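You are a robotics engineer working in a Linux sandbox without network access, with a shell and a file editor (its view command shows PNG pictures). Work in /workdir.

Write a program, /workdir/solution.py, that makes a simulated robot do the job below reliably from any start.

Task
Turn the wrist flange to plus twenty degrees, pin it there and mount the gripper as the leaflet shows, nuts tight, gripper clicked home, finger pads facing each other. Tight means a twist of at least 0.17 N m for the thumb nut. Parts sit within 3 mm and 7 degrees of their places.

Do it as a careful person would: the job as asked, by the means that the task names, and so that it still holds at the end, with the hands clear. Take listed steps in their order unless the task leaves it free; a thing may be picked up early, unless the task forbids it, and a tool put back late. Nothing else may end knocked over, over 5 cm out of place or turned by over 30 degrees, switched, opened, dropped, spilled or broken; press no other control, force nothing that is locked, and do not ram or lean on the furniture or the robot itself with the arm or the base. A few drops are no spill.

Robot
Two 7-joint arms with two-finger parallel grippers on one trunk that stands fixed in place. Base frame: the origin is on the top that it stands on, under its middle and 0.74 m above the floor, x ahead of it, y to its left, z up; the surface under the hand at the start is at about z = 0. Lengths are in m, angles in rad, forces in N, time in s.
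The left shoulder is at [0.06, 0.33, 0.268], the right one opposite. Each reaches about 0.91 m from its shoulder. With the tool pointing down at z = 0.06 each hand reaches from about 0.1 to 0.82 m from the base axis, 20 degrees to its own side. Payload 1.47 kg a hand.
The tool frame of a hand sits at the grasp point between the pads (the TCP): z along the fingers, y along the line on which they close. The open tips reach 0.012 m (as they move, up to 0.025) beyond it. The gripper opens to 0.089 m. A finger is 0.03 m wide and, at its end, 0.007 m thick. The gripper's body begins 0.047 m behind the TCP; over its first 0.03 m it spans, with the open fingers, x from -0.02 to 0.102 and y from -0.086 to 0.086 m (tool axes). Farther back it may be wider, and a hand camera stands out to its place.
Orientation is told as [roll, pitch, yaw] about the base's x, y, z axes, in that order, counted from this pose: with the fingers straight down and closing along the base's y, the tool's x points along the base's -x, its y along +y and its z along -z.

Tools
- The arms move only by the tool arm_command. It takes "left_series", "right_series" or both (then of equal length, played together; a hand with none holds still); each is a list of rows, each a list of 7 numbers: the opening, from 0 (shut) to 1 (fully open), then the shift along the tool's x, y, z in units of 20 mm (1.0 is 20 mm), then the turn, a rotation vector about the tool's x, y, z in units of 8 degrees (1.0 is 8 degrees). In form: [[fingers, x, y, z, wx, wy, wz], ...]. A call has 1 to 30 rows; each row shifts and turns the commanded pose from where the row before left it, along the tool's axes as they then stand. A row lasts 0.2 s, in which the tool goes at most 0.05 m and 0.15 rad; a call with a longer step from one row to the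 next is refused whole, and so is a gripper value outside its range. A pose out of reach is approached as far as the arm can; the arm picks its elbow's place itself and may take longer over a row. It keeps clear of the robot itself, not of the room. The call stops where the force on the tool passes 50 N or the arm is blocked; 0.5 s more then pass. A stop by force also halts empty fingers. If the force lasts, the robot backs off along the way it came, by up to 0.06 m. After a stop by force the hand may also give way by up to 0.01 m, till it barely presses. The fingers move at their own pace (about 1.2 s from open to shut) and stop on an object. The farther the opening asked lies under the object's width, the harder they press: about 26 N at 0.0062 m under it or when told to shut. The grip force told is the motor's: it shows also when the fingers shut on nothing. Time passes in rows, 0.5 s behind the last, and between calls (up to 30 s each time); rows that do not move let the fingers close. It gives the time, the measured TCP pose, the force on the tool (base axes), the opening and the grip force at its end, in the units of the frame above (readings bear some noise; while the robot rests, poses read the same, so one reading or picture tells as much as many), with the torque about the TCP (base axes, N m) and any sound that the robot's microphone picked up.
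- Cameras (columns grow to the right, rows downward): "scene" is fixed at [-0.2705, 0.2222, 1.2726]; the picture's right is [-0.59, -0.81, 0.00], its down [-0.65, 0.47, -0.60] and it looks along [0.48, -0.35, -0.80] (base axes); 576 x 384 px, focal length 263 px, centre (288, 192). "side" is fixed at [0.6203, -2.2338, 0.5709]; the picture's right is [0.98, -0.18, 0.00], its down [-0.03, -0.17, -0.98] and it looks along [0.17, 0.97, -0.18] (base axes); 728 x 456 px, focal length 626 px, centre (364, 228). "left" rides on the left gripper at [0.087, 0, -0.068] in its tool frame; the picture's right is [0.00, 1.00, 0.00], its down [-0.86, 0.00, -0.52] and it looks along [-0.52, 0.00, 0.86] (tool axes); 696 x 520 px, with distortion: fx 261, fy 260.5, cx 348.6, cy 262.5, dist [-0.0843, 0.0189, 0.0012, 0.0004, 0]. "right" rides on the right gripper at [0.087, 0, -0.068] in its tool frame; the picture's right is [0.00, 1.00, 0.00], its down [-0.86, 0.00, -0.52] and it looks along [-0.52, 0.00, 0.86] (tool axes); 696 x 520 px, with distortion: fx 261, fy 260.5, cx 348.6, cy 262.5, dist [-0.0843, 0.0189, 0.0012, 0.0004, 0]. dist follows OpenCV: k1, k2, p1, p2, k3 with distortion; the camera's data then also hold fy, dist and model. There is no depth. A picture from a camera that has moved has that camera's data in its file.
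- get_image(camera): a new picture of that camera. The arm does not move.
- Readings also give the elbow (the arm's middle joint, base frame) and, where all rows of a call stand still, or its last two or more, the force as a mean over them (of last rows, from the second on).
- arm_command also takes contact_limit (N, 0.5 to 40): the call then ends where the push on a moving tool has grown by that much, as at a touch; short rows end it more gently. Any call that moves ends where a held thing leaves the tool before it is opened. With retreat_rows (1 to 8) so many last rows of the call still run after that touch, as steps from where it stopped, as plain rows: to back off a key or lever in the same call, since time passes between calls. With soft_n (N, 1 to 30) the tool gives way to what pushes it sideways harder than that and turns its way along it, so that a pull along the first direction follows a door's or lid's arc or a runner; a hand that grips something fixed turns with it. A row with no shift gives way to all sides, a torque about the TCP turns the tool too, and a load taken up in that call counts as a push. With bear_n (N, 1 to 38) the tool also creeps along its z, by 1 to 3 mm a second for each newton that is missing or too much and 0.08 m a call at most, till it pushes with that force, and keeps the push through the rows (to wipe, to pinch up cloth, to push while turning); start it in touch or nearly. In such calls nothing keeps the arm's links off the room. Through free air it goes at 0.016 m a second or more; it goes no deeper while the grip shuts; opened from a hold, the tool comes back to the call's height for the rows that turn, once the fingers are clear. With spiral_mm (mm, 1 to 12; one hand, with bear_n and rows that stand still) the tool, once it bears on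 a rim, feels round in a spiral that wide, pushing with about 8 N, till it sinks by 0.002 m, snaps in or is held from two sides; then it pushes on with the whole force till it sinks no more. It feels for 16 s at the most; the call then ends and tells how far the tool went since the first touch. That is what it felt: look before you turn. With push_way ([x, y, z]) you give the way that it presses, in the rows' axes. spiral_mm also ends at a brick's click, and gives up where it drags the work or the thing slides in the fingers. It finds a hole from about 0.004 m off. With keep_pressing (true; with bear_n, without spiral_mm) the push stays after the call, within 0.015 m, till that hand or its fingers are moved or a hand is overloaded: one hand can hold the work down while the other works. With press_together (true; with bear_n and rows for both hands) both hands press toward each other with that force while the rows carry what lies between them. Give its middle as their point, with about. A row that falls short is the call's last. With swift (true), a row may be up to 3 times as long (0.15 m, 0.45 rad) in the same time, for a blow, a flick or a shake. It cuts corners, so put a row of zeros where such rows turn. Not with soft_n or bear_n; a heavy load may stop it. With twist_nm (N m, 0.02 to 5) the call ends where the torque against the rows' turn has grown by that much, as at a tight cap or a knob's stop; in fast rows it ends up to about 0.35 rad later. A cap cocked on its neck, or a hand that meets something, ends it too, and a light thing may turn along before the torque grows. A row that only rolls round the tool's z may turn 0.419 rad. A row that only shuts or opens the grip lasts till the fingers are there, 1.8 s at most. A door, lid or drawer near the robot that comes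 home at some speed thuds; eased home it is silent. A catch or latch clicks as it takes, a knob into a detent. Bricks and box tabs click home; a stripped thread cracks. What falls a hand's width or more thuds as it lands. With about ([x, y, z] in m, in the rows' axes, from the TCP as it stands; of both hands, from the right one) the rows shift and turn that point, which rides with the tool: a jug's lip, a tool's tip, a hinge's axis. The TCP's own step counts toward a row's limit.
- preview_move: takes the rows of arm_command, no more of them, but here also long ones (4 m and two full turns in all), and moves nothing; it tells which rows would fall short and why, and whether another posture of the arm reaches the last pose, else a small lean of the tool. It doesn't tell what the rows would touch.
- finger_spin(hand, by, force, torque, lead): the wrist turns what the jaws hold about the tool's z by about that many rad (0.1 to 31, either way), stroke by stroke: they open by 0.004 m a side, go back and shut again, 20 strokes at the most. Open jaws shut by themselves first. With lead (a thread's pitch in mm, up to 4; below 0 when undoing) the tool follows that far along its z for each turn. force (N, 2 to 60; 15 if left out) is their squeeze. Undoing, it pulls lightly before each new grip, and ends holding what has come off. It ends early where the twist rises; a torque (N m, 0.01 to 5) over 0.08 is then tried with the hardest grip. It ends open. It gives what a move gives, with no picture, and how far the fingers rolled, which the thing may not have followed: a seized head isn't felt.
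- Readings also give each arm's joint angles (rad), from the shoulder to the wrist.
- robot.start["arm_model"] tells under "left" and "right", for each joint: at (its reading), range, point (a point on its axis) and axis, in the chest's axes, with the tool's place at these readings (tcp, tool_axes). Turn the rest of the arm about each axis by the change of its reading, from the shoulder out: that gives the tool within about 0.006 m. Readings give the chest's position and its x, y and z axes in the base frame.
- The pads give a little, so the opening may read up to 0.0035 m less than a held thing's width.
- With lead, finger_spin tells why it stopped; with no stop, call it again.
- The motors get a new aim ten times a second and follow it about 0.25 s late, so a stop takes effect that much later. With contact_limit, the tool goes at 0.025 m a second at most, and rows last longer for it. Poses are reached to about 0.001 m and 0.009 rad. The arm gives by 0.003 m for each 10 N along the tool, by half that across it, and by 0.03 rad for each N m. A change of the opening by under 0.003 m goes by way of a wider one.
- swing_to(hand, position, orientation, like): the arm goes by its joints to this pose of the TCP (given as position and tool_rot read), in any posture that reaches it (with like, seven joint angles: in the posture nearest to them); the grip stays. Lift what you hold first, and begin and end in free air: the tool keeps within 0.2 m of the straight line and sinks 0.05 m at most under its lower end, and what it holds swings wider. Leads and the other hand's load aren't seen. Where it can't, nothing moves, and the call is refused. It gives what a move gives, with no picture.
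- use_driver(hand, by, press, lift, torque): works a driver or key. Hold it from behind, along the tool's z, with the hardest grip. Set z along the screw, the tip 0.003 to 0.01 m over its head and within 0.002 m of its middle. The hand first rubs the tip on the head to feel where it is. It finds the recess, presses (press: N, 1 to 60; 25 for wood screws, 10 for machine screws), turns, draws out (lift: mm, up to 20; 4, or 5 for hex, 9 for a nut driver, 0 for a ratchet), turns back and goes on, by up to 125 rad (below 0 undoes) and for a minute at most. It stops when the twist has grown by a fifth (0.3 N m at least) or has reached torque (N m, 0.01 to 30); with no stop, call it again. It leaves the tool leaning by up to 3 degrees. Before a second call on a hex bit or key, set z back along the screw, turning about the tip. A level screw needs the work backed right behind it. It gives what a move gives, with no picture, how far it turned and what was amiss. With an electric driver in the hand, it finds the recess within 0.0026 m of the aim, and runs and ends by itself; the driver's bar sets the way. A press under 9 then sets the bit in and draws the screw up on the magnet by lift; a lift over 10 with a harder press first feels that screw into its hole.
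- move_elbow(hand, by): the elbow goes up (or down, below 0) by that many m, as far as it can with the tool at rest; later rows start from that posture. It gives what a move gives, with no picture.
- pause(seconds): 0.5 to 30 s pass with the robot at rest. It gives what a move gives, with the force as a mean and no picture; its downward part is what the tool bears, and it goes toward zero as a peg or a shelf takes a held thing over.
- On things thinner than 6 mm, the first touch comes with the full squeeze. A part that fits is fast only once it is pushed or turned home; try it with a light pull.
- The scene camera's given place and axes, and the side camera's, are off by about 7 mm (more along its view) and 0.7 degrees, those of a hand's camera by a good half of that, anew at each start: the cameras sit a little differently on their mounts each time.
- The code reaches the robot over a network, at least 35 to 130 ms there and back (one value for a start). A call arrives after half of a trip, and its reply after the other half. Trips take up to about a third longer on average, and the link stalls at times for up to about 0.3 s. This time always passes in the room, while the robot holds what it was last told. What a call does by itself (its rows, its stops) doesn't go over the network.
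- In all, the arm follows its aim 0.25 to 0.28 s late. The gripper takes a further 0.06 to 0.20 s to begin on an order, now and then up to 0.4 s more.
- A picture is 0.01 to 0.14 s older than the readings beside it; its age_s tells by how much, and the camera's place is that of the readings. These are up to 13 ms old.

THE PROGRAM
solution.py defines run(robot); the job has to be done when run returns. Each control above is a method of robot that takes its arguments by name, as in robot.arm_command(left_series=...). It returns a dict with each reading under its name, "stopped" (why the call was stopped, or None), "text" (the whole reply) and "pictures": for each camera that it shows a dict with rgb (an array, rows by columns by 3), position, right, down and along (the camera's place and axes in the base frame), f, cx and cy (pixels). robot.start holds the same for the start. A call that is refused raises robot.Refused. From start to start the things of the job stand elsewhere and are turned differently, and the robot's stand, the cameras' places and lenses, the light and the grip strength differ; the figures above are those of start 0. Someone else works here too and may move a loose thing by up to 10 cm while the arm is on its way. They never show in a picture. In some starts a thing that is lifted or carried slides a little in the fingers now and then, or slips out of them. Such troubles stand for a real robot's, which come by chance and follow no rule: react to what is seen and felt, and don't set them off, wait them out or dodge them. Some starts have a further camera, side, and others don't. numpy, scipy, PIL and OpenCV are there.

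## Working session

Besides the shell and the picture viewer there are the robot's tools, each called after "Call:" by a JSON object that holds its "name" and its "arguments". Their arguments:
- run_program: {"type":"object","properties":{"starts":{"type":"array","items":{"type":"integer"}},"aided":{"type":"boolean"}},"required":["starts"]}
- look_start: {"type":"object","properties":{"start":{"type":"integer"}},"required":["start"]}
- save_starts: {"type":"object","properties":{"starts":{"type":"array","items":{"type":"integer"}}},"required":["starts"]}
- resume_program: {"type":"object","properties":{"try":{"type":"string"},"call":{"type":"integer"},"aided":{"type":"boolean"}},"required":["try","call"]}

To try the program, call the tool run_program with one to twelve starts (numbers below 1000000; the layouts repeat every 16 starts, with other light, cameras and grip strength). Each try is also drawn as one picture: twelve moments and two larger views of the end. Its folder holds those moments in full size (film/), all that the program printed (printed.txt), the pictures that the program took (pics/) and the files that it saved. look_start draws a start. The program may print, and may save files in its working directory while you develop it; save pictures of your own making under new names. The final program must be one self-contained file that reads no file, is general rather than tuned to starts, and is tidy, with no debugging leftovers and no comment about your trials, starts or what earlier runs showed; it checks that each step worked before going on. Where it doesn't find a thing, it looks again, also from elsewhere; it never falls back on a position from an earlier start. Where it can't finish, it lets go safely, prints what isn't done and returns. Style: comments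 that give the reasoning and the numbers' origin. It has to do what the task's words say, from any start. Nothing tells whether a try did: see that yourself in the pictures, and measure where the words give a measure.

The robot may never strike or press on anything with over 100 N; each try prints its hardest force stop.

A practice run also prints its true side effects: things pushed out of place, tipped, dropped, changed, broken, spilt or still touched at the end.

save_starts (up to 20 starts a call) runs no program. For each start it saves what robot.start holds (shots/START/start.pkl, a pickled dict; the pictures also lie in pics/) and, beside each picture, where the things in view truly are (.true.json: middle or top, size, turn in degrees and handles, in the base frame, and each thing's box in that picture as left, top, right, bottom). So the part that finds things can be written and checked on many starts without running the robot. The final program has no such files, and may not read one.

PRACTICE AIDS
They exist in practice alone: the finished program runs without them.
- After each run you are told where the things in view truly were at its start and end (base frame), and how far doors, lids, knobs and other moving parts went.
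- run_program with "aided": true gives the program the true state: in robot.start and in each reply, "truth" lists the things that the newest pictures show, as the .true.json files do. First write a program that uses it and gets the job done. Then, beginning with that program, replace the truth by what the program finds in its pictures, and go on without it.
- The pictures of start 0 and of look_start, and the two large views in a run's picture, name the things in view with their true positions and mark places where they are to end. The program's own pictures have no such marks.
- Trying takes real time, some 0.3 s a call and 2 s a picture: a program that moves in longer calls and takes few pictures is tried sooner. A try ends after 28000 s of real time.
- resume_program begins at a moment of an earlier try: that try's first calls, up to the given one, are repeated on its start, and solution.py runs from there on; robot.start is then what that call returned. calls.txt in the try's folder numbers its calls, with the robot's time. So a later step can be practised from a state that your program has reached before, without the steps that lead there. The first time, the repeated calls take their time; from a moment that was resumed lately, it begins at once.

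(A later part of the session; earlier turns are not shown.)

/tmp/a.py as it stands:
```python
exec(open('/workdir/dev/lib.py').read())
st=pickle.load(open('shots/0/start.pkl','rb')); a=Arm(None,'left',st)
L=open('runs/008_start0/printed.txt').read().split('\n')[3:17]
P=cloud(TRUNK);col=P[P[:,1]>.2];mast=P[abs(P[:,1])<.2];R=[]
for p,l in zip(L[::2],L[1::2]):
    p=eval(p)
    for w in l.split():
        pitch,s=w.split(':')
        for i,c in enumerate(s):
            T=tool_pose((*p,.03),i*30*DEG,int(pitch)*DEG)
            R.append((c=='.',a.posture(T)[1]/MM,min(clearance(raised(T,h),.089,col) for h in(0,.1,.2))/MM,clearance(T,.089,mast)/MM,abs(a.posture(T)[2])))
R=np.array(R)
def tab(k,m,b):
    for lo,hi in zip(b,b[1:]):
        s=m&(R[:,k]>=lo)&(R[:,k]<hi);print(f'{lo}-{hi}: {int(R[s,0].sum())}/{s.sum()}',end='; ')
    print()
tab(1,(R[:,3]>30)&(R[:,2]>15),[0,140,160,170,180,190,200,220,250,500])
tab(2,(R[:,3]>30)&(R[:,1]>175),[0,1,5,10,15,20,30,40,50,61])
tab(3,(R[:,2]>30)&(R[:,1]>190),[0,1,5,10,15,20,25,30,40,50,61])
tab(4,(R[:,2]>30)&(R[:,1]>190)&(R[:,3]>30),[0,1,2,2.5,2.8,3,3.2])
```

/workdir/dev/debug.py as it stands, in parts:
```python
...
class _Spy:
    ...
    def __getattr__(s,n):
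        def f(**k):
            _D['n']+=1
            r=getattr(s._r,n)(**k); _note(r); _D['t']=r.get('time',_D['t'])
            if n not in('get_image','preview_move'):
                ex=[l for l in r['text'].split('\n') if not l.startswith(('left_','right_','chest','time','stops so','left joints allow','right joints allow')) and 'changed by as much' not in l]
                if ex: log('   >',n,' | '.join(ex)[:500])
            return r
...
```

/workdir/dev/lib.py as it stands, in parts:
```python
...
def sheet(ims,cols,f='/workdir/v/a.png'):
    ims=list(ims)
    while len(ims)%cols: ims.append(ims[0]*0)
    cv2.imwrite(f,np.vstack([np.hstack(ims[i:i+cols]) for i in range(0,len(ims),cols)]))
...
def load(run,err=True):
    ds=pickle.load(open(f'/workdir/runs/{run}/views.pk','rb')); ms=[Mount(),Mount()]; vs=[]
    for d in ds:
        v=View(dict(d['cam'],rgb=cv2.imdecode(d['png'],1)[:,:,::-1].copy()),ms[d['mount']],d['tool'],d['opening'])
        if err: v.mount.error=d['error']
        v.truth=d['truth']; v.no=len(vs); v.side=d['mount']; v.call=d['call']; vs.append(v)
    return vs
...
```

```bash
cd /workdir; sed -i "s/'chest','time',/'chest','head pan','time',/" dev/debug.py; grep "plan \|preview" runs/011_start28/log.txt | grep -A100 "803s\|80[0-2]s" | head -14 | cut -c1-170; echo; grep "plan thumb" runs/011_start16/log.txt | cut -c1-150 | head -3; echo; grep -h "heard" runs/011_start*/log.txt | sed 's/.*\(heard: [a-z]*\).*/\1/' | sort | uniq -c; grep -h "^\[.*\] \(push6\|push12\|felt\|press12\|pull True\|pull False\) air" runs/011_start2[18]/log.txt | cut -c1-110
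python3 - <<'EOF'
exec(open('/workdir/dev/lib.py').read())
ims=[]
for run,ids in (('011_start17',(53,54,65)),('011_start19',(3,12)),('011_start28',(32,))):
    vs=load(run)
    for i in ids: ims.append(cv2.resize(vs[i].raw[:,:,::-1],None,fx=.8,fy=.8,interpolation=cv2.INTER_AREA))
sheet(ims,3)
EOF
```

```text
[268 803s v62] plan gripper finger 6 right 4.14 twist -0.44 -0.5 lean 30.0 30.0 hold 18.0
[269 803s v62] preview right hand would fall short: row 5, 6 (row 5: the arm would meet the robot's body; short by 0.162 m and 0.0 rad; another posture of the arm reaches
[269 803s v62] plan gripper finger 6 right 5.51 twist -0.35 -0.45 lean 45.0 45.0 hold 18.0
[270 803s v62] preview right hand would fall short: row 5, 6 (row 5: the arm would meet the robot's body; short by 0.118 m and 0.0 rad; another posture of the arm reaches
[270 803s v62] plan gripper finger 6 right 6.75 twist -0.3 -0.42 lean 60.0 60.0 hold 18.0
[271 803s v62] preview right hand would fall short: row 5, 6 (row 5: the arm would meet the robot's body; short by 0.052 m and 0.0 rad; another posture of the arm reaches
[271 803s v62] plan gripper finger 6 right 8.28 twist 2.7 2.64 lean 30.0 30.0 hold 18.0
[272 803s v62] preview right hand would fall short: row 5, 6 (row 5: the arm would meet the robot's body; short by 0.17 m and 0.0 rad; another posture of the arm reaches 
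[272 803s v62] plan gripper finger 6 right 8.47 twist 2.79 2.69 lean 45.0 45.0 hold 18.0
[273 803s v62] preview right hand would fall short: row 5, 6 (row 5: the arm would meet the robot's body; short by 0.119 m and 0.0 rad; another posture of the arm reaches
[273 803s v62] plan gripper finger 6 right 9.53 twist 2.84 2.72 lean 60.0 60.0 hold 18.0
[274 803s v62] preview right hand would fall short: row 5, 6 (row 5: the arm would meet the robot's body; short by 0.048 m and 0.0 rad; another posture of the arm reaches
[274 803s v62] plan gripper finger 6 right 2.75 twist -0.44 -1.75 lean 30.0 30.0 hold 18.0
[275 803s v62] preview right hand would fall short: row 5, 6, 8 (row 5: the arm would meet the robot's body; short by 0.162 m and 0.0 rad; another posture of the arm reac

[129 234s v36] plan thumb nut 146 left 1.87 twist -0.56 -0.02 lean 0.08 0.08 hold 24.5
[135 251s v37] plan thumb nut 146 left 1.86 twist -0.56 -0.02 lean 0.08 0.08 hold 24.5
[141 267s v38] plan thumb nut 146 left 1.87 twist -0.56 -0.02 lean 0.08 0.08 hold 24.5

      1 heard: pop
      4 heard: snap
[234 758s v58] push6 air gripper [ 0.36 -0.25 12.3 ] [-1.6 -0.3 -3.4] [] true [ 0.1 -1.3  7. ] y-0 t1 held [0.
[235 760s v58] push12 air gripper [ 0.56 -0.35 12.3 ] [-0.3  0.3 -2.7] [] true [ 1.1 -1.3  7. ] y-0 t1 held [ 
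[236 762s v58] felt air gripper [ 0.16 -0.15  5.1 ] [ 0.9 -2.5 -2.8] ['snap'] true [ 0.1 -1.3  0. ] y-0 t0 hel
[237 764s v58] pull True air gripper [ 0.16 -0.25  5.1 ] [-0.3  0.4 -2.2] ['snap'] true [ 0.1 -1.3  0. ] y-0 t
[230 746s v54] push6 air gripper [ 0.47 -0.88 -0.3 ] [ 1.6  2.5 -3.6] ['snap'] true [ 0.1 -0.6  0. ] y-0 t0 he
[232 749s v54] pull True air gripper [ 0.47 -0.88 -0.3 ] [-0.2  0.  -4.1] ['snap'] true [ 0.1 -0.6  0. ] y-0 t
```

View /workdir/v/a.png

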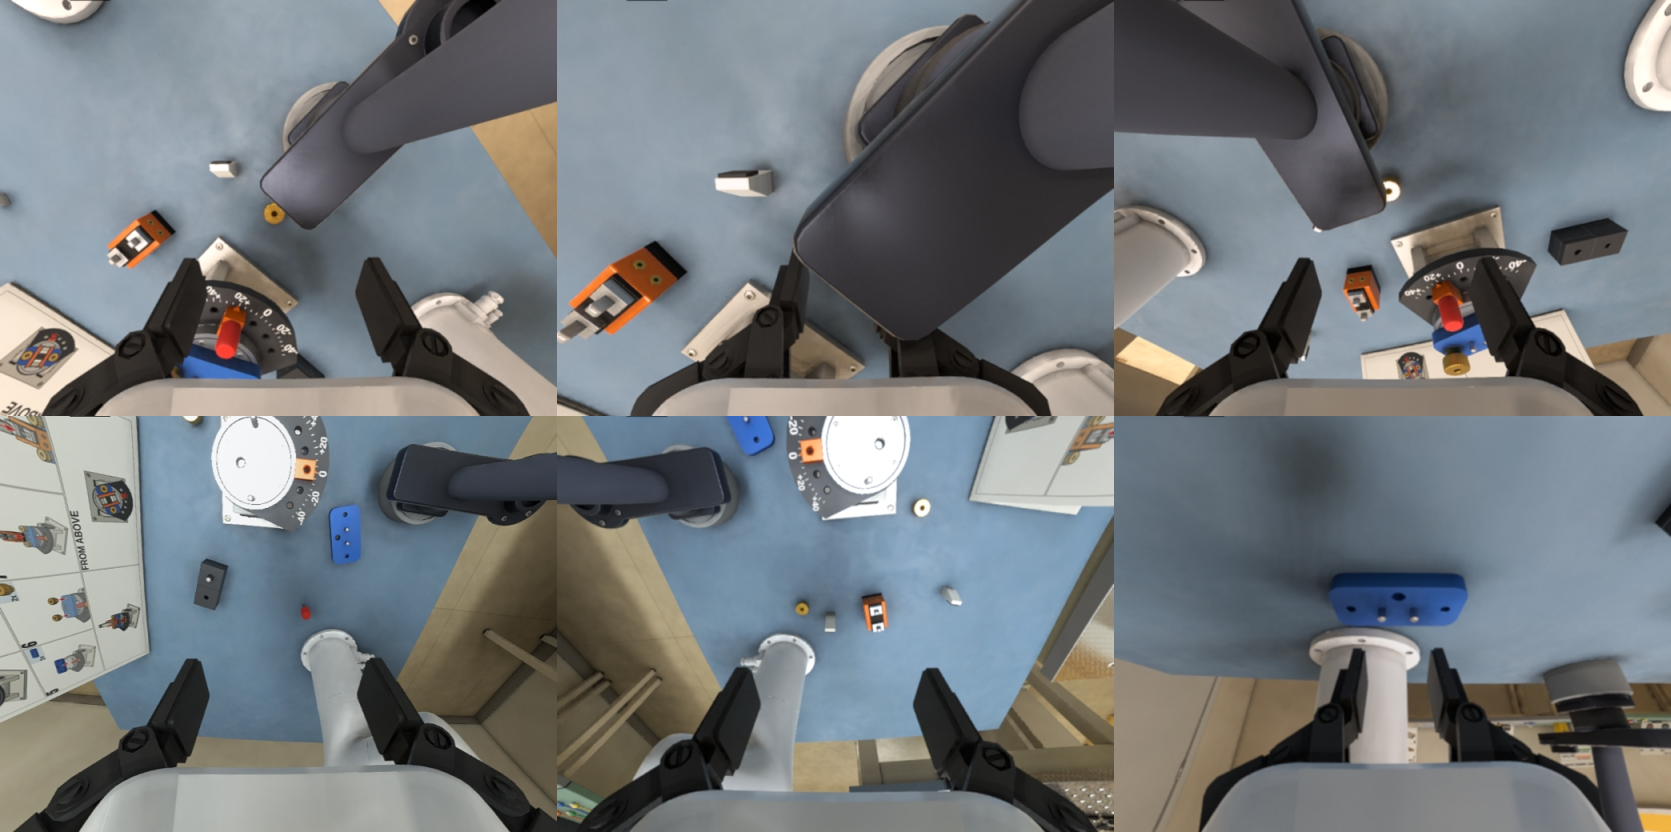

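```bash
cd /workdir && cat mk.sh && wc -l src/*.py dev/*.py && cat src/00* src/10_geometry.py src/20_models.py
```

```text
#!/bin/bash
cd /workdir; cat src/*.py $(for a in "$@"; do echo dev/$a.py; done) > solution.py; python3 -c "import runpy;runpy.run_path('solution.py')" && date
  194 src/10_geometry.py
  179 src/20_models.py
  157 src/30_view.py
  187 src/40_find.py
  168 src/50_arm.py
  469 src/60_job.py
    3 src/90_run.py
    8 dev/aid.py
   57 dev/base.py
   49 dev/debug.py
   23 dev/geo.py
   51 dev/lib.py
   14 dev/mont.py
    7 dev/only_survey.py
   37 dev/sift.py
 1603 total
import functools
import itertools
import math
import operator
import re
from dataclasses import dataclass

import cv2
import numpy as np
from scipy import ndimage
from scipy.spatial.transform import Rotation

MM = 1e-3
DEG = math.pi / 180
first = operator.itemgetter(0)


# --------------------------------------------------------------------------------------------
# Poses (4 x 4 matrices) and shapes
# --------------------------------------------------------------------------------------------

def pose(x=0.0, y=0.0, z=0.0, yaw=0.0):
    c, s = math.cos(yaw), math.sin(yaw)
    return np.array([[c, -s, 0, x], [s, c, 0, y], [0, 0, 1, z], [0, 0, 0, 1.0]])


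def motion(shift=(0, 0, 0), turn=(0, 0, 0)):
    """The pose made of a shift and a rotation vector."""
    T = np.eye(4)
    T[:3, :3] = cv2.Rodrigues(np.array(turn, float))[0]
    T[:3, 3] = shift
    return T


def inverse(T):
    out = np.eye(4)
    out[:3, :3] = T[:3, :3].T
    out[:3, 3] = -T[:3, :3].T @ T[:3, 3]
    return out


def apply(T, points):
    return np.asarray(points, float) @ T[:3, :3].T + T[:3, 3]


def raised(T, height):
    return pose(z=height) @ T


def yaw_of(T):
    return math.atan2(T[1, 0] - T[0, 1], T[0, 0] + T[1, 1])


def turn_between(A, B):
    """The rotation vector, in A's axes, that turns A into B."""
    return Rotation.from_matrix(A[:3, :3].T @ B[:3, :3]).as_rotvec()


def separation(A, B):
    """How far two poses are apart, a turn counting by what it moves a point 10 cm away."""
    return norm(A[:3, 3] - B[:3, 3]) + 0.1 * norm((A - B)[:3, :3].ravel()) / math.sqrt(2)


def wrap(angle, period=2 * math.pi):
    return (angle + period / 2) % period - period / 2


def norm(v):
    return np.sqrt(np.einsum("...i,...i", v, v))


def unit(v):
    return v / np.maximum(norm(v), 1e-12)[..., None]


def ramp(value, low, high):
    return np.clip((value - low) / (high - low), 0, 1)


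def circle(radius, z, x=0.0, y=0.0):
    """A level ring of corners, anticlockwise; given in mm, returned in m."""
    a = np.linspace(0, 2 * math.pi, int(np.clip(radius * 3, 16, 72)), endpoint=False)
    return np.c_[x + radius * np.cos(a), y + radius * np.sin(a), np.full(len(a), z)] * MM


def oblong(half_x, half_y, z, x=0.0, y=0.0, corner=0.0):
    """A level rectangle, anticlockwise, its corners rounded on request; mm in, m out."""
    ring = []
    for quarter, (sx, sy) in enumerate([(1, 1), (-1, 1), (-1, -1), (1, -1)]):
        for a in (quarter + np.linspace(0, 1, 6 if corner else 1)) * math.pi / 2:
            ring.append([x + sx * (half_x - corner) + corner * math.cos(a),
                         y + sy * (half_y - corner) + corner * math.sin(a), z])
    return np.array(ring) * MM


OUTLINE, STEP, DARK_LINE, BRIGHT_LINE = range(4)    # what an edge of a shape looks like


class Shape:
    """Convex solids with lines drawn on them, kept as sample points on edges and faces."""

    def __init__(self, spacing=1.5):
        self.spacing = spacing * MM
        self.solids = []                    # face normals, face offsets, middle and radius of each
        self.corners = np.zeros((0, 3))
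        self.edges = np.zeros((0, 13))      # point, direction, both faces' normals, look
        self.skin = np.zeros((0, 6))        # point, normal
        self.paint = np.zeros(0, str)       # the colour at each point of the skin

    def line(self, a, b, left=(0, 0, 1), right=(0, 0, 1), look=STEP):
        count = max(1, round(norm(b - a) / self.spacing))
        points = a + np.outer((np.arange(count) + 0.5) / count, b - a)
        rest = np.tile(np.r_[unit(b - a), left, right, look], (count, 1))
        self.edges = np.r_[self.edges, np.c_[points, rest]]
        return self

    def mark(self, ring, look=STEP):
        """A closed line on a level face: the rim of a hole, or a print."""
        for a, b in zip(ring, np.roll(ring, -1, 0)):
            self.line(a, b, look=look)
        return self

    def solid(self, lower, upper, colour, lines=True):
        """The solid between two rings. Of a round one's upright edges only the outline shows."""
        next_lower, next_upper = np.roll(lower, -1, 0), np.roll(upper, -1, 0)
        sides = unit(np.cross(next_lower - lower, upper - lower))
        up = np.array([0, 0, 1.0])
        corners = np.r_[lower, upper]
        self.solids.append((np.r_[sides, [up, -up]], np.r_[(sides * lower).sum(1), upper[0, 2], -lower[0, 2]],
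                            corners.mean(0), norm(corners - corners.mean(0)).max()))
        self.corners = np.r_[self.corners, corners]
        skin = []
        for i, side in enumerate(sides):
            if lines:
                self.line(lower[i], next_lower[i], side, -up)
                self.line(upper[i], next_upper[i], side, up)
                self.line(lower[i], upper[i], side, sides[i - 1],
                          STEP if side @ sides[i - 1] < 0.85 else OUTLINE)
            for u in self._fractions(next_lower[i] - lower[i]):
                a, b = lower[i] + u * (next_lower[i] - lower[i]), upper[i] + u * (next_upper[i] - upper[i])
                skin += [np.r_[a + v * (b - a), side] for v in self._fractions(b - a)]
        low, size = upper.min(0), np.ptp(upper, axis=0)
        top = np.array([low + size * (u, v, 0) for u in self._fractions(size[:1])
                        for v in self._fractions(size[1:2])])
        skin += [np.r_[p, up] for p in top if (sides @ p < self.solids[-1][1][:-2]).all()]
        self.skin = np.r_[self.skin, skin]
        self.paint = np.r_[self.paint, [colour] * len(skin)]
        return self

    def box(self, half_x, half_y, z0, z1, colour, x=0.0, y=0.0, corner=0.0, lines=True):
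        return self.solid(oblong(half_x, half_y, z0, x, y, corner),
                          oblong(half_x, half_y, z1, x, y, corner), colour, lines)

    def rod(self, radius, z0, z1, colour, x=0.0, y=0.0, lines=True):
        return self.solid(circle(radius, z0, x, y), circle(radius, z1, x, y), colour, lines)

    def _fractions(self, span):
        count = max(1, round(norm(span) / (2 * self.spacing)))
        return (np.arange(count) + 0.5) / count

    def contains(self, points, margin=0.0):
        return np.any([(points @ normals.T < offsets + margin).all(-1) for normals, offsets, *_ in self.solids], 0)

    def hides(self, points, eye, margin=0.0):
        """Which points the solids, grown by the margin, hide from the eye (shape's own axes)."""
        hidden = np.zeros(len(points), bool)
        rays = unit(points - eye)
        start = points - 0.3 * MM * rays                    # off the face that a point lies on
        for normals, offsets, middle, radius in self.solids:
            close = norm(middle - eye) ** 2 - (rays @ (middle - eye)) ** 2 < (radius + 2 * margin) ** 2
            if close.any():
                near = start[close] @ normals.T - (offsets + margin - 0.02 * MM)
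                far = normals @ eye - (offsets + margin - 0.02 * MM)
                with np.errstate(divide="ignore", invalid="ignore"):
                    crossing = near / (near - far)
                enter = np.where(near > 0, np.where(far > 0, 2, crossing), 0).max(1)
                leave = np.where((near <= 0) & (far > 0), crossing, 1).min(1)
                hidden[close] |= enter < leave
        return hidden

    def edges_seen_from(self, eye):
        e = self.edges
        left = ((eye - e[:, :3]) * e[:, 6:9]).sum(1) > 0
        right = ((eye - e[:, :3]) * e[:, 9:12]).sum(1) > 0
        e = e[np.where(e[:, 12] == OUTLINE, left != right, left | right)]
        e = e[~self.hides(e[:, :3], eye)]
        return e[:, :3], e[:, 3:6], e[:, 12]

    def skin_seen_from(self, eye):
        facing = (unit(eye - self.skin[:, :3]) * self.skin[:, 3:]).sum(1)
        keep = facing > 0.15
        keep[keep] = ~self.hides(self.skin[keep, :3], eye)
        return self.skin[keep, :3], self.paint[keep], facing[keep]


# --------------------------------------------------------------------------------------------
# The things of the job. All measures are in mm, taken from close pictures of the things; each
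# shape stands on z = 0.
# --------------------------------------------------------------------------------------------

def dial_ring(z):
    """The dial's outline: a sector of radius 82 over +-54 degrees, closed round the hub."""
    outer, inner = np.linspace(126, 234, 13) * DEG, np.linspace(-76, 76, 13) * DEG
    x = np.r_[82 * np.cos(outer), 44 * np.cos(inner)]
    y = np.r_[82 * np.sin(outer), 44 * np.sin(inner)]
    return np.c_[x, y, np.full(len(x), z)] * MM


def stand_shape():
    """What stays put of the flange's stand. The dial's zero lies toward -x."""
    shape = Shape(2.5).box(58, 72, 0, 8, "steel").box(38, 52, 8, 85, "steel", lines=False)
    shape.solid(dial_ring(85), dial_ring(95), "black", lines=False)
    for a, b in zip(dial_ring(95)[:12], dial_ring(95)[1:13]):
        shape.line(a, b)
    for angle in range(-45, 50, 5):
        x, y = -math.cos(angle * DEG), -math.sin(angle * DEG)
        for radius in (66.5, 67.5):
            ends = np.array([[r * x, r * y, 95] for r in (radius, radius + 1)]) * MM
            shape.line(*ends, look=BRIGHT_LINE)
        if angle % 20 == 0:
            shape.mark(circle(3.8, 95, 56 * x, 56 * y))
    return shape


def flange_shape():
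    """The disc that turns, with its studs, the dowel's hole and the orange tab toward -x."""
    shape = Shape(2).rod(44, 95, 110, "steel", lines=False).mark(circle(44, 110))
    shape.mark(circle(39, 110), DARK_LINE).mark(circle(5, 110, 14))
    shape.box(11.25, 9, 96, 109.5, "orange", x=-53.25).mark(circle(3.4, 109.5, -56))
    return shape.rod(2.5, 110, 134, "steel", y=33).rod(2.5, 110, 134, "steel", y=-33)


def plate_shape():
    shape = Shape().box(45, 24, 0, 12, "blue", corner=11).mark(circle(4.35, 12, 0, 14))
    for side in (1, -1):
        shape.mark(circle(3.45, 12, side * 33)).rod(2.3, 12, 21, "shiny", x=side * 11)
    return shape


def gripper_shape():
    shape = Shape(2).box(19, 27, 0, 12, "black").box(19, 27, 12, 40, "orange").box(12, 27, 40, 43.5, "black")
    for side in (1, -1):
        shape.box(10, 8, 43.5, 50, "shiny", y=side * 17).box(4, 3, 50, 59.5, "shiny", y=side * 17)
    return shape


def finger_shape():
    """A wedge with its black pad toward +y."""
    shape = Shape(1.2).box(9, 8, 0, 14, "steel").solid(oblong(9, 8, 14), oblong(9, 3, 48, y=5), "steel")
    return shape.box(8, 1.25, 26, 46, "black", y=9.25)


STAND, FLANGE = stand_shape(), flange_shape()
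# The stand with the space under the dial filled in: a hand clear of this can also leave upward.
STAND_HULL = Shape(3).box(58, 72, 0, 8, "steel").box(38, 52, 8, 85, "steel")
STAND_HULL.solid(dial_ring(0), dial_ring(95), "black")
# The leaflet's easel; the middle of its lower front edge is the origin, its face leans toward +x.
EASEL = Shape(6).solid(oblong(97, 210, 0, x=97), oblong(2, 210, 265, x=151), "paper")
# The robot's camera mast and its columns (base frame), with the berth that it gives them.
TRUNK = Shape(5).box(67, 37, 0, 92, "robot", x=-15).rod(45, 0, 40, "robot")
TRUNK.solid(circle(22, 95), circle(22, 600, -100), "robot")
for _y in (330, -330):
    TRUNK.rod(64, 0, 330, "robot", 60, _y).box(50, 45, 0, 60, "robot", -30, _y * 1.06)     # and its cable


@dataclass(frozen=True)
class Hold:
    """A way to hold an upright part between the pads."""
    yaw: float      # of the hand, in the part's axes; at zero the fingers close along y
    width: float
    floor: float    # the tips stay above this height of the part, clear of what it sits in
    cost: float = 0.0


@dataclass(frozen=True, eq=False)
class Kind:
    name: str
    shape: Shape
    symmetry: int           # in how many turns about z it looks the same; 0 if it is round
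    key: tuple              # the colour that gives it away, and a point (mm) within that colour
    holds: tuple = ()
    entry: float = 0.0      # how far above its seat it first meets its mate

    @property
    def key_point(self):
        return np.array(self.key[1:]) * MM

    def yaw_spread(self, T):
        """How far a fit may turn it about the vertical; a round thing on its end shows no turn."""
        return 10 * DEG if self.symmetry or abs(T[2, 2]) < 0.999 else 1e-5

    def turns(self, round_steps):
        count = self.symmetry or round_steps
        return np.arange(count) * 2 * math.pi / count


PIN = Kind("index pin", Shape(1).rod(2.8, 0, 24, "shiny").rod(8, 24, 46.7, "red"), 0, ("red", 0, 0, 35),
           (Hold(0, 16.4 * MM, 30 * MM),), 24.5 * MM)
DOWEL = Kind("dowel", Shape(0.8).rod(4, 0, 21.7, "shiny"), 0, ("shiny", 0, 0, 11),
             (Hold(0, 8 * MM, 13 * MM),), 11 * MM)
PLATE = Kind("adapter plate", plate_shape(), 1, ("blue", 0, 0, 9),
             (Hold(0, 48 * MM, 2.5 * MM), Hold(90 * DEG, 27 * MM, 13.5 * MM, 3)), 24 * MM)
NUT = Kind("thumb nut", Shape(1).rod(8, 0, 7, "brass").rod(12.1, 7, 19, "brass").mark(circle(2.8, 19)), 0, ("brass", 0, 0, 15),
           (Hold(0, 24.5 * MM, 10.5 * MM),), 12 * MM)
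GRIPPER = Kind("air gripper", gripper_shape(), 2, ("orange", 0, 0, 28),
               (Hold(0, 54 * MM, 17 * MM), Hold(90 * DEG, 38 * MM, 23 * MM, 0.3)), 19 * MM)
FINGER = Kind("gripper finger", finger_shape(), 1, ("steel", 0, 0, 13),
              (Hold(90 * DEG, 18 * MM, 12 * MM),), 10 * MM)
BLOCK = Kind("pin block", Shape(2).box(40, 20, 0, 30, "black").mark(circle(4, 30, 20)).mark(circle(4, 30, -20)), 2, ("black", 0, 0, 20))
DISC = Kind("wrist flange", FLANGE, 1, ("orange", -53, 0, 105))

# Where each part ends, in the turned flange's axes, as the leaflet draws it.
TARGET_ANGLE = 20 * DEG
SEATS = {
    PIN: [pose(-56 * MM, 0, 85 * MM)],
    DOWEL: [pose(14 * MM, 0, 99 * MM)],
    PLATE: [pose(0, 0, 109.2 * MM, -90 * DEG)],                                   # its third hole on the dowel
    NUT: [pose(0, side * 33 * MM, 121.2 * MM) for side in (1, -1)],
    GRIPPER: [pose(0, 0, 121.2 * MM, 90 * DEG)],                                  # across, between the nuts
    FINGER: [pose(side * 17 * MM, 0, 171.2 * MM, side * 90 * DEG) for side in (1, -1)],   # pads inward
}


def finger_tip(opening):
    """How far the tips reach beyond the TCP. Each finger swings on a 55 mm link, which gives
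    the stated 12 mm when open and 25 mm when nearly shut."""
    return math.sqrt(0.055 ** 2 - (opening / 2 - 0.009) ** 2) - 0.030


def hand_outline(opening):
    """What a hand hides from its own camera (tool axes): body, pads, their ribs, knuckles."""
    tip, half = finger_tip(opening) / MM, opening / 2 / MM
    shape = Shape(20).box(37, 60, -140, -78, "robot", lines=False)
    for side in (1, -1):
        shape.box(15, 3.5, tip - 42, tip - 1.5, "robot", y=side * (half + 3.5), lines=False)
        shape.box(7.5, 4, tip - 60, tip - 12, "robot", y=side * (half + 10), lines=False)
        shape.box(16, 22, -90, tip - 40, "robot", y=side * (half + 23), lines=False)
    return shape


def hand_boxes(opening):
    """Boxes round the whole hand (tool axes), as rows of low and high x, |y| and z."""
    tip, half = finger_tip(opening) / MM, opening / 2 / MM
    return MM * np.array([
        [-15, 15, half, half + 7, tip - 42, tip],           # pads
        [-8, 8, half + 7, half + 14, tip - 45, tip - 12],   # their ribs
        [-17, 17, half + 4, half + 19, -76, tip - 39],      # inner links
        [-10, 10, half + 4, half + 28, -76, tip - 46],
        [-10, 10, 25, half + 41.5, -90, tip - 56],          # outer links
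        [-21, 21, -52, 52, -80, -47],                       # palm
        [-38, 38, -53, 53, -200, -80],                      # body
        [-65, -37, -22, 22, -135, -92],                     # its plug
        [30, 100, -12, 12, -145, -90],                      # the camera's boom
        [70, 125, -25, 25, -120, -58],                      # camera
        [-62, 62, -62, 62, -310, -200]])                    # wrist


def clearance(tool, opening, points):
    """The least distance from a hand at that pose to any of the points, up to 6 cm."""
    local = apply(inverse(tool), points)
    local[:, 1] = abs(local[:, 1])
    local = local[(abs(local[:, 0] - 0.03) < 0.16) & (local[:, 1] < 0.15) & (local[:, 2] < 0.09)]
    boxes = hand_boxes(opening)
    outside = np.maximum(boxes[:, ::2] - local[:, None], local[:, None] - boxes[:, 1::2])
    return float(norm(np.maximum(outside, 0)).min(initial=0.06))


@functools.cache
def cloud(shape):
    """Points all over a shape, about 3 mm apart at the closest."""
    points = np.r_[shape.edges[:, :3], shape.skin[:, :3]]
    return points[np.unique(np.round(points / (3 * MM)), axis=0, return_index=True)[1]]
cat: 'src/00*': No such file or directory
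```

```bash
cd /workdir && cat src/50_arm.py
```

```text
# --------------------------------------------------------------------------------------------
# One arm
# --------------------------------------------------------------------------------------------

FULL_OPENING = 0.089
DOWN = np.diag([-1.0, 1.0, -1.0, 1.0])      # the tool with the fingers straight down, yaw 0
WRIST = (0, 0, -0.25)                       # the wrist joint in the tool's axes, from the arm model
TRAVEL_HEIGHT = 0.30                        # a held part then passes over the finished work (0.22 m)


class Setback(Exception):
    """A step did not work out this time."""


def tool_pose(position, yaw, pitch=0.0):
    """The tool pointing down, then leaning about the line on which its fingers close."""
    return pose(*position, yaw) @ motion(turn=(0, pitch, 0)) @ DOWN


class Arm:
    def __init__(self, robot, side, state):
        self.robot, self.side, self.state = robot, side, state
        self.sign = 1 if side == "left" else -1
        self.shoulder = np.array([0.06, self.sign * 0.33])
        self.mount = Mount()
        self.heard = []
        self.load = None                    # the plan by which it holds a part
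        self.aim = self.tool                # the commanded pose, which the rows build on
        self.fingers = min(1.0, self.opening / FULL_OPENING)

    @property
    def tool(self):
        turn = Rotation.from_euler("xyz", self.state[f"{self.side}_tool_rot"]).as_rotvec()
        return motion(self.state[f"{self.side}_position"], turn) @ DOWN

    @property
    def opening(self):
        return self.state[f"{self.side}_gripper_width"]

    @property
    def force(self):
        return np.array(self.state[f"{self.side}_force"])

    def look(self):
        picture = self.robot.get_image(camera=self.side)["pictures"][self.side]
        return View(picture, self.mount, self.tool, self.opening)

    def posture(self, T):
        """The wrist's bearing and distance from the shoulder, and the hand's twist. The twist is
        about the last joint's angle: zero with the camera outermost, at its stop near a half turn."""
        out = apply(T, WRIST)[:2] - self.shoulder
        bearing = math.atan2(out[1], out[0])
        return np.array([bearing, norm(out), wrap(yaw_of(T @ DOWN) + math.pi - bearing)])

    def arc(self, start, end):
        """Waypoints that lead the wrist round the shoulder, and the twist not across its stop."""
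        before, after = self.posture(start), self.posture(end)
        leans = [turn_between(tool_pose((0, 0, 0), yaw_of(T @ DOWN)), T) for T in (start, end)]
        count = math.ceil(max(abs(after - before)[[0, 2]] / (0.5, 1.5)) + 1e-9)
        path = []
        for share in np.arange(1, count) / count:
            bearing, distance, twist = before + share * (after - before)
            T = tool_pose((0, 0, start[2, 3] + share * (end[2, 3] - start[2, 3])), twist + bearing - math.pi)
            T = T @ motion(turn=leans[0] + share * (leans[1] - leans[0]))
            T[:2, 3] = self.shoulder + apply(pose(yaw=bearing), (distance, 0, 0))[:2] - apply(T, WRIST)[:2]
            path.append(T)
        return path + [end]

    def route(self, start, end):
        """Straight up, across over everything, straight down."""
        above = [raised(T, max(0.0, TRAVEL_HEIGHT - T[2, 3])) for T in (start, end)]
        return [above[0], *self.arc(*above), end]

    def steps(self, path, stride, turn):
        """The path from the present aim on, cut into steps of at most that length and angle."""
        poses = [self.aim]
        for goal in path:
            here = poses[-1]
            shift, rotation = goal[:3, 3] - here[:3, 3], turn_between(here, goal)
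            count = max(1, math.ceil(norm(shift) / stride), math.ceil(norm(rotation) / turn))
            poses += [motion(shift * share) @ here @ motion(turn=rotation * share)
                      for share in np.arange(1, count + 1) / count]
        return poses

    def series(self, poses):
        rows = [[self.fingers, *((inverse(A) @ B)[:3, 3] / 0.02).tolist(), *(turn_between(A, B) / (8 * DEG)).tolist()]
                for A, B in itertools.pairwise(poses)]
        return {f"{self.side}_series": rows}

    def reaches(self, path):
        try:
            reply = self.robot.preview_move(**self.series(self.steps(path, 4.0, 4.0)))
        except self.robot.Refused:
            log("preview refused")
            return False
        if "fall short" in reply["text"]: log("preview", reply["text"])
        return "fall short" not in reply["text"]

    def call(self, control, **arguments):
        self.state = control(**arguments)
        self.heard += re.findall(r"heard: (.*)", self.state["text"])
        return self.state

    def follow(self, path, stride=0.04, turn=0.14, **options):
        """Run through the waypoints. False if the arm was stopped or fell short."""
        poses = self.steps(path, stride, turn)
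        for begin in range(0, len(poses) - 1, 30):
            piece = poses[begin:begin + 31]
            reply = self.call(self.robot.arm_command, **self.series(piece), **options)
            if reply["stopped"] or "out of reach" in reply["text"]:
                # After a touch the aim stays on the path, as far along as the tool got.
                tool = self.tool
                got = min(self.steps(piece, stride / 20, turn / 20), key=lambda T: separation(T, tool))
                self.aim = got if separation(got, tool) < 4 * MM else tool
                return False
            self.aim = piece[-1]
        return True

    def move(self, path, **options):
        if not self.follow(path, **options):
            raise Setback(f"the {self.side} arm was stopped on its way")

    def travel(self, target):
        self.move(self.route(self.aim, target))

    def approach(self, target):
        """Go to a pose close by, making good on the way what the arm is off its aim."""
        self.aim = self.aim @ motion(0.7 * (inverse(self.aim) @ self.tool)[:3, 3], 0.7 * turn_between(self.aim, self.tool))
        self.move([target], stride=0.01)
        log("approach", (self.tool - target)[:3, 3] / MM, turn_between(target, self.tool) / DEG)

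    def push(self, depth, force, stride=1.5 * MM):
        """Go down (or up, below zero) by that much at most. True if that force was met on the way."""
        return not self.follow([raised(self.aim, -depth)], stride=stride, contact_limit=force)

    def feel_in(self, force):
        """Let the robot feel for the hole under the held part, and push it in."""
        down = (-self.aim[2, :3]).tolist()
        self.call(self.robot.arm_command, **self.series([self.aim] * 4), bear_n=force, spiral_mm=4, push_way=down)
        self.aim = motion((self.tool - self.aim)[:3, 3]) @ self.aim

    def relax(self):
        """Take the strain out of the arm, which gives 0.3 mm a newton along the tool, half that across."""
        if norm(self.force) > 4:
            self.follow([self.aim @ motion(self.force @ self.aim[:3, :3] * (0.15, 0.15, 0.3) * MM * 0.8)])

    def set_opening(self, width):
        self.fingers = float(np.clip(width / FULL_OPENING, 0, 1))
        self.follow([self.aim])

    def unwind(self):
        """Turn the hand away from its stop, where its pose does not tell which way it is wound."""
        model = self.robot.start["arm_model"][self.side]
        wound = self.state[f"{self.side}_joint angles"][-1] * np.sign(model["axis"][-1][2])
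        above = raised(self.aim, max(0.0, TRAVEL_HEIGHT - self.aim[2, 3]))
        self.move([above, above @ motion(turn=(0, 0, 0.2 * wound))])

    @property
    def rest(self):
        """Out to its own side, where the arm leaves the other one the whole table."""
        bearing = self.sign * 65 * DEG
        return tool_pose(apply(pose(*self.shoulder, TRAVEL_HEIGHT, bearing), (0.36, 0, 0)), bearing + math.pi)

    def park(self):
        if norm(self.aim[:3, 3] - self.rest[:3, 3]) > 0.01:
            self.travel(self.rest)
```

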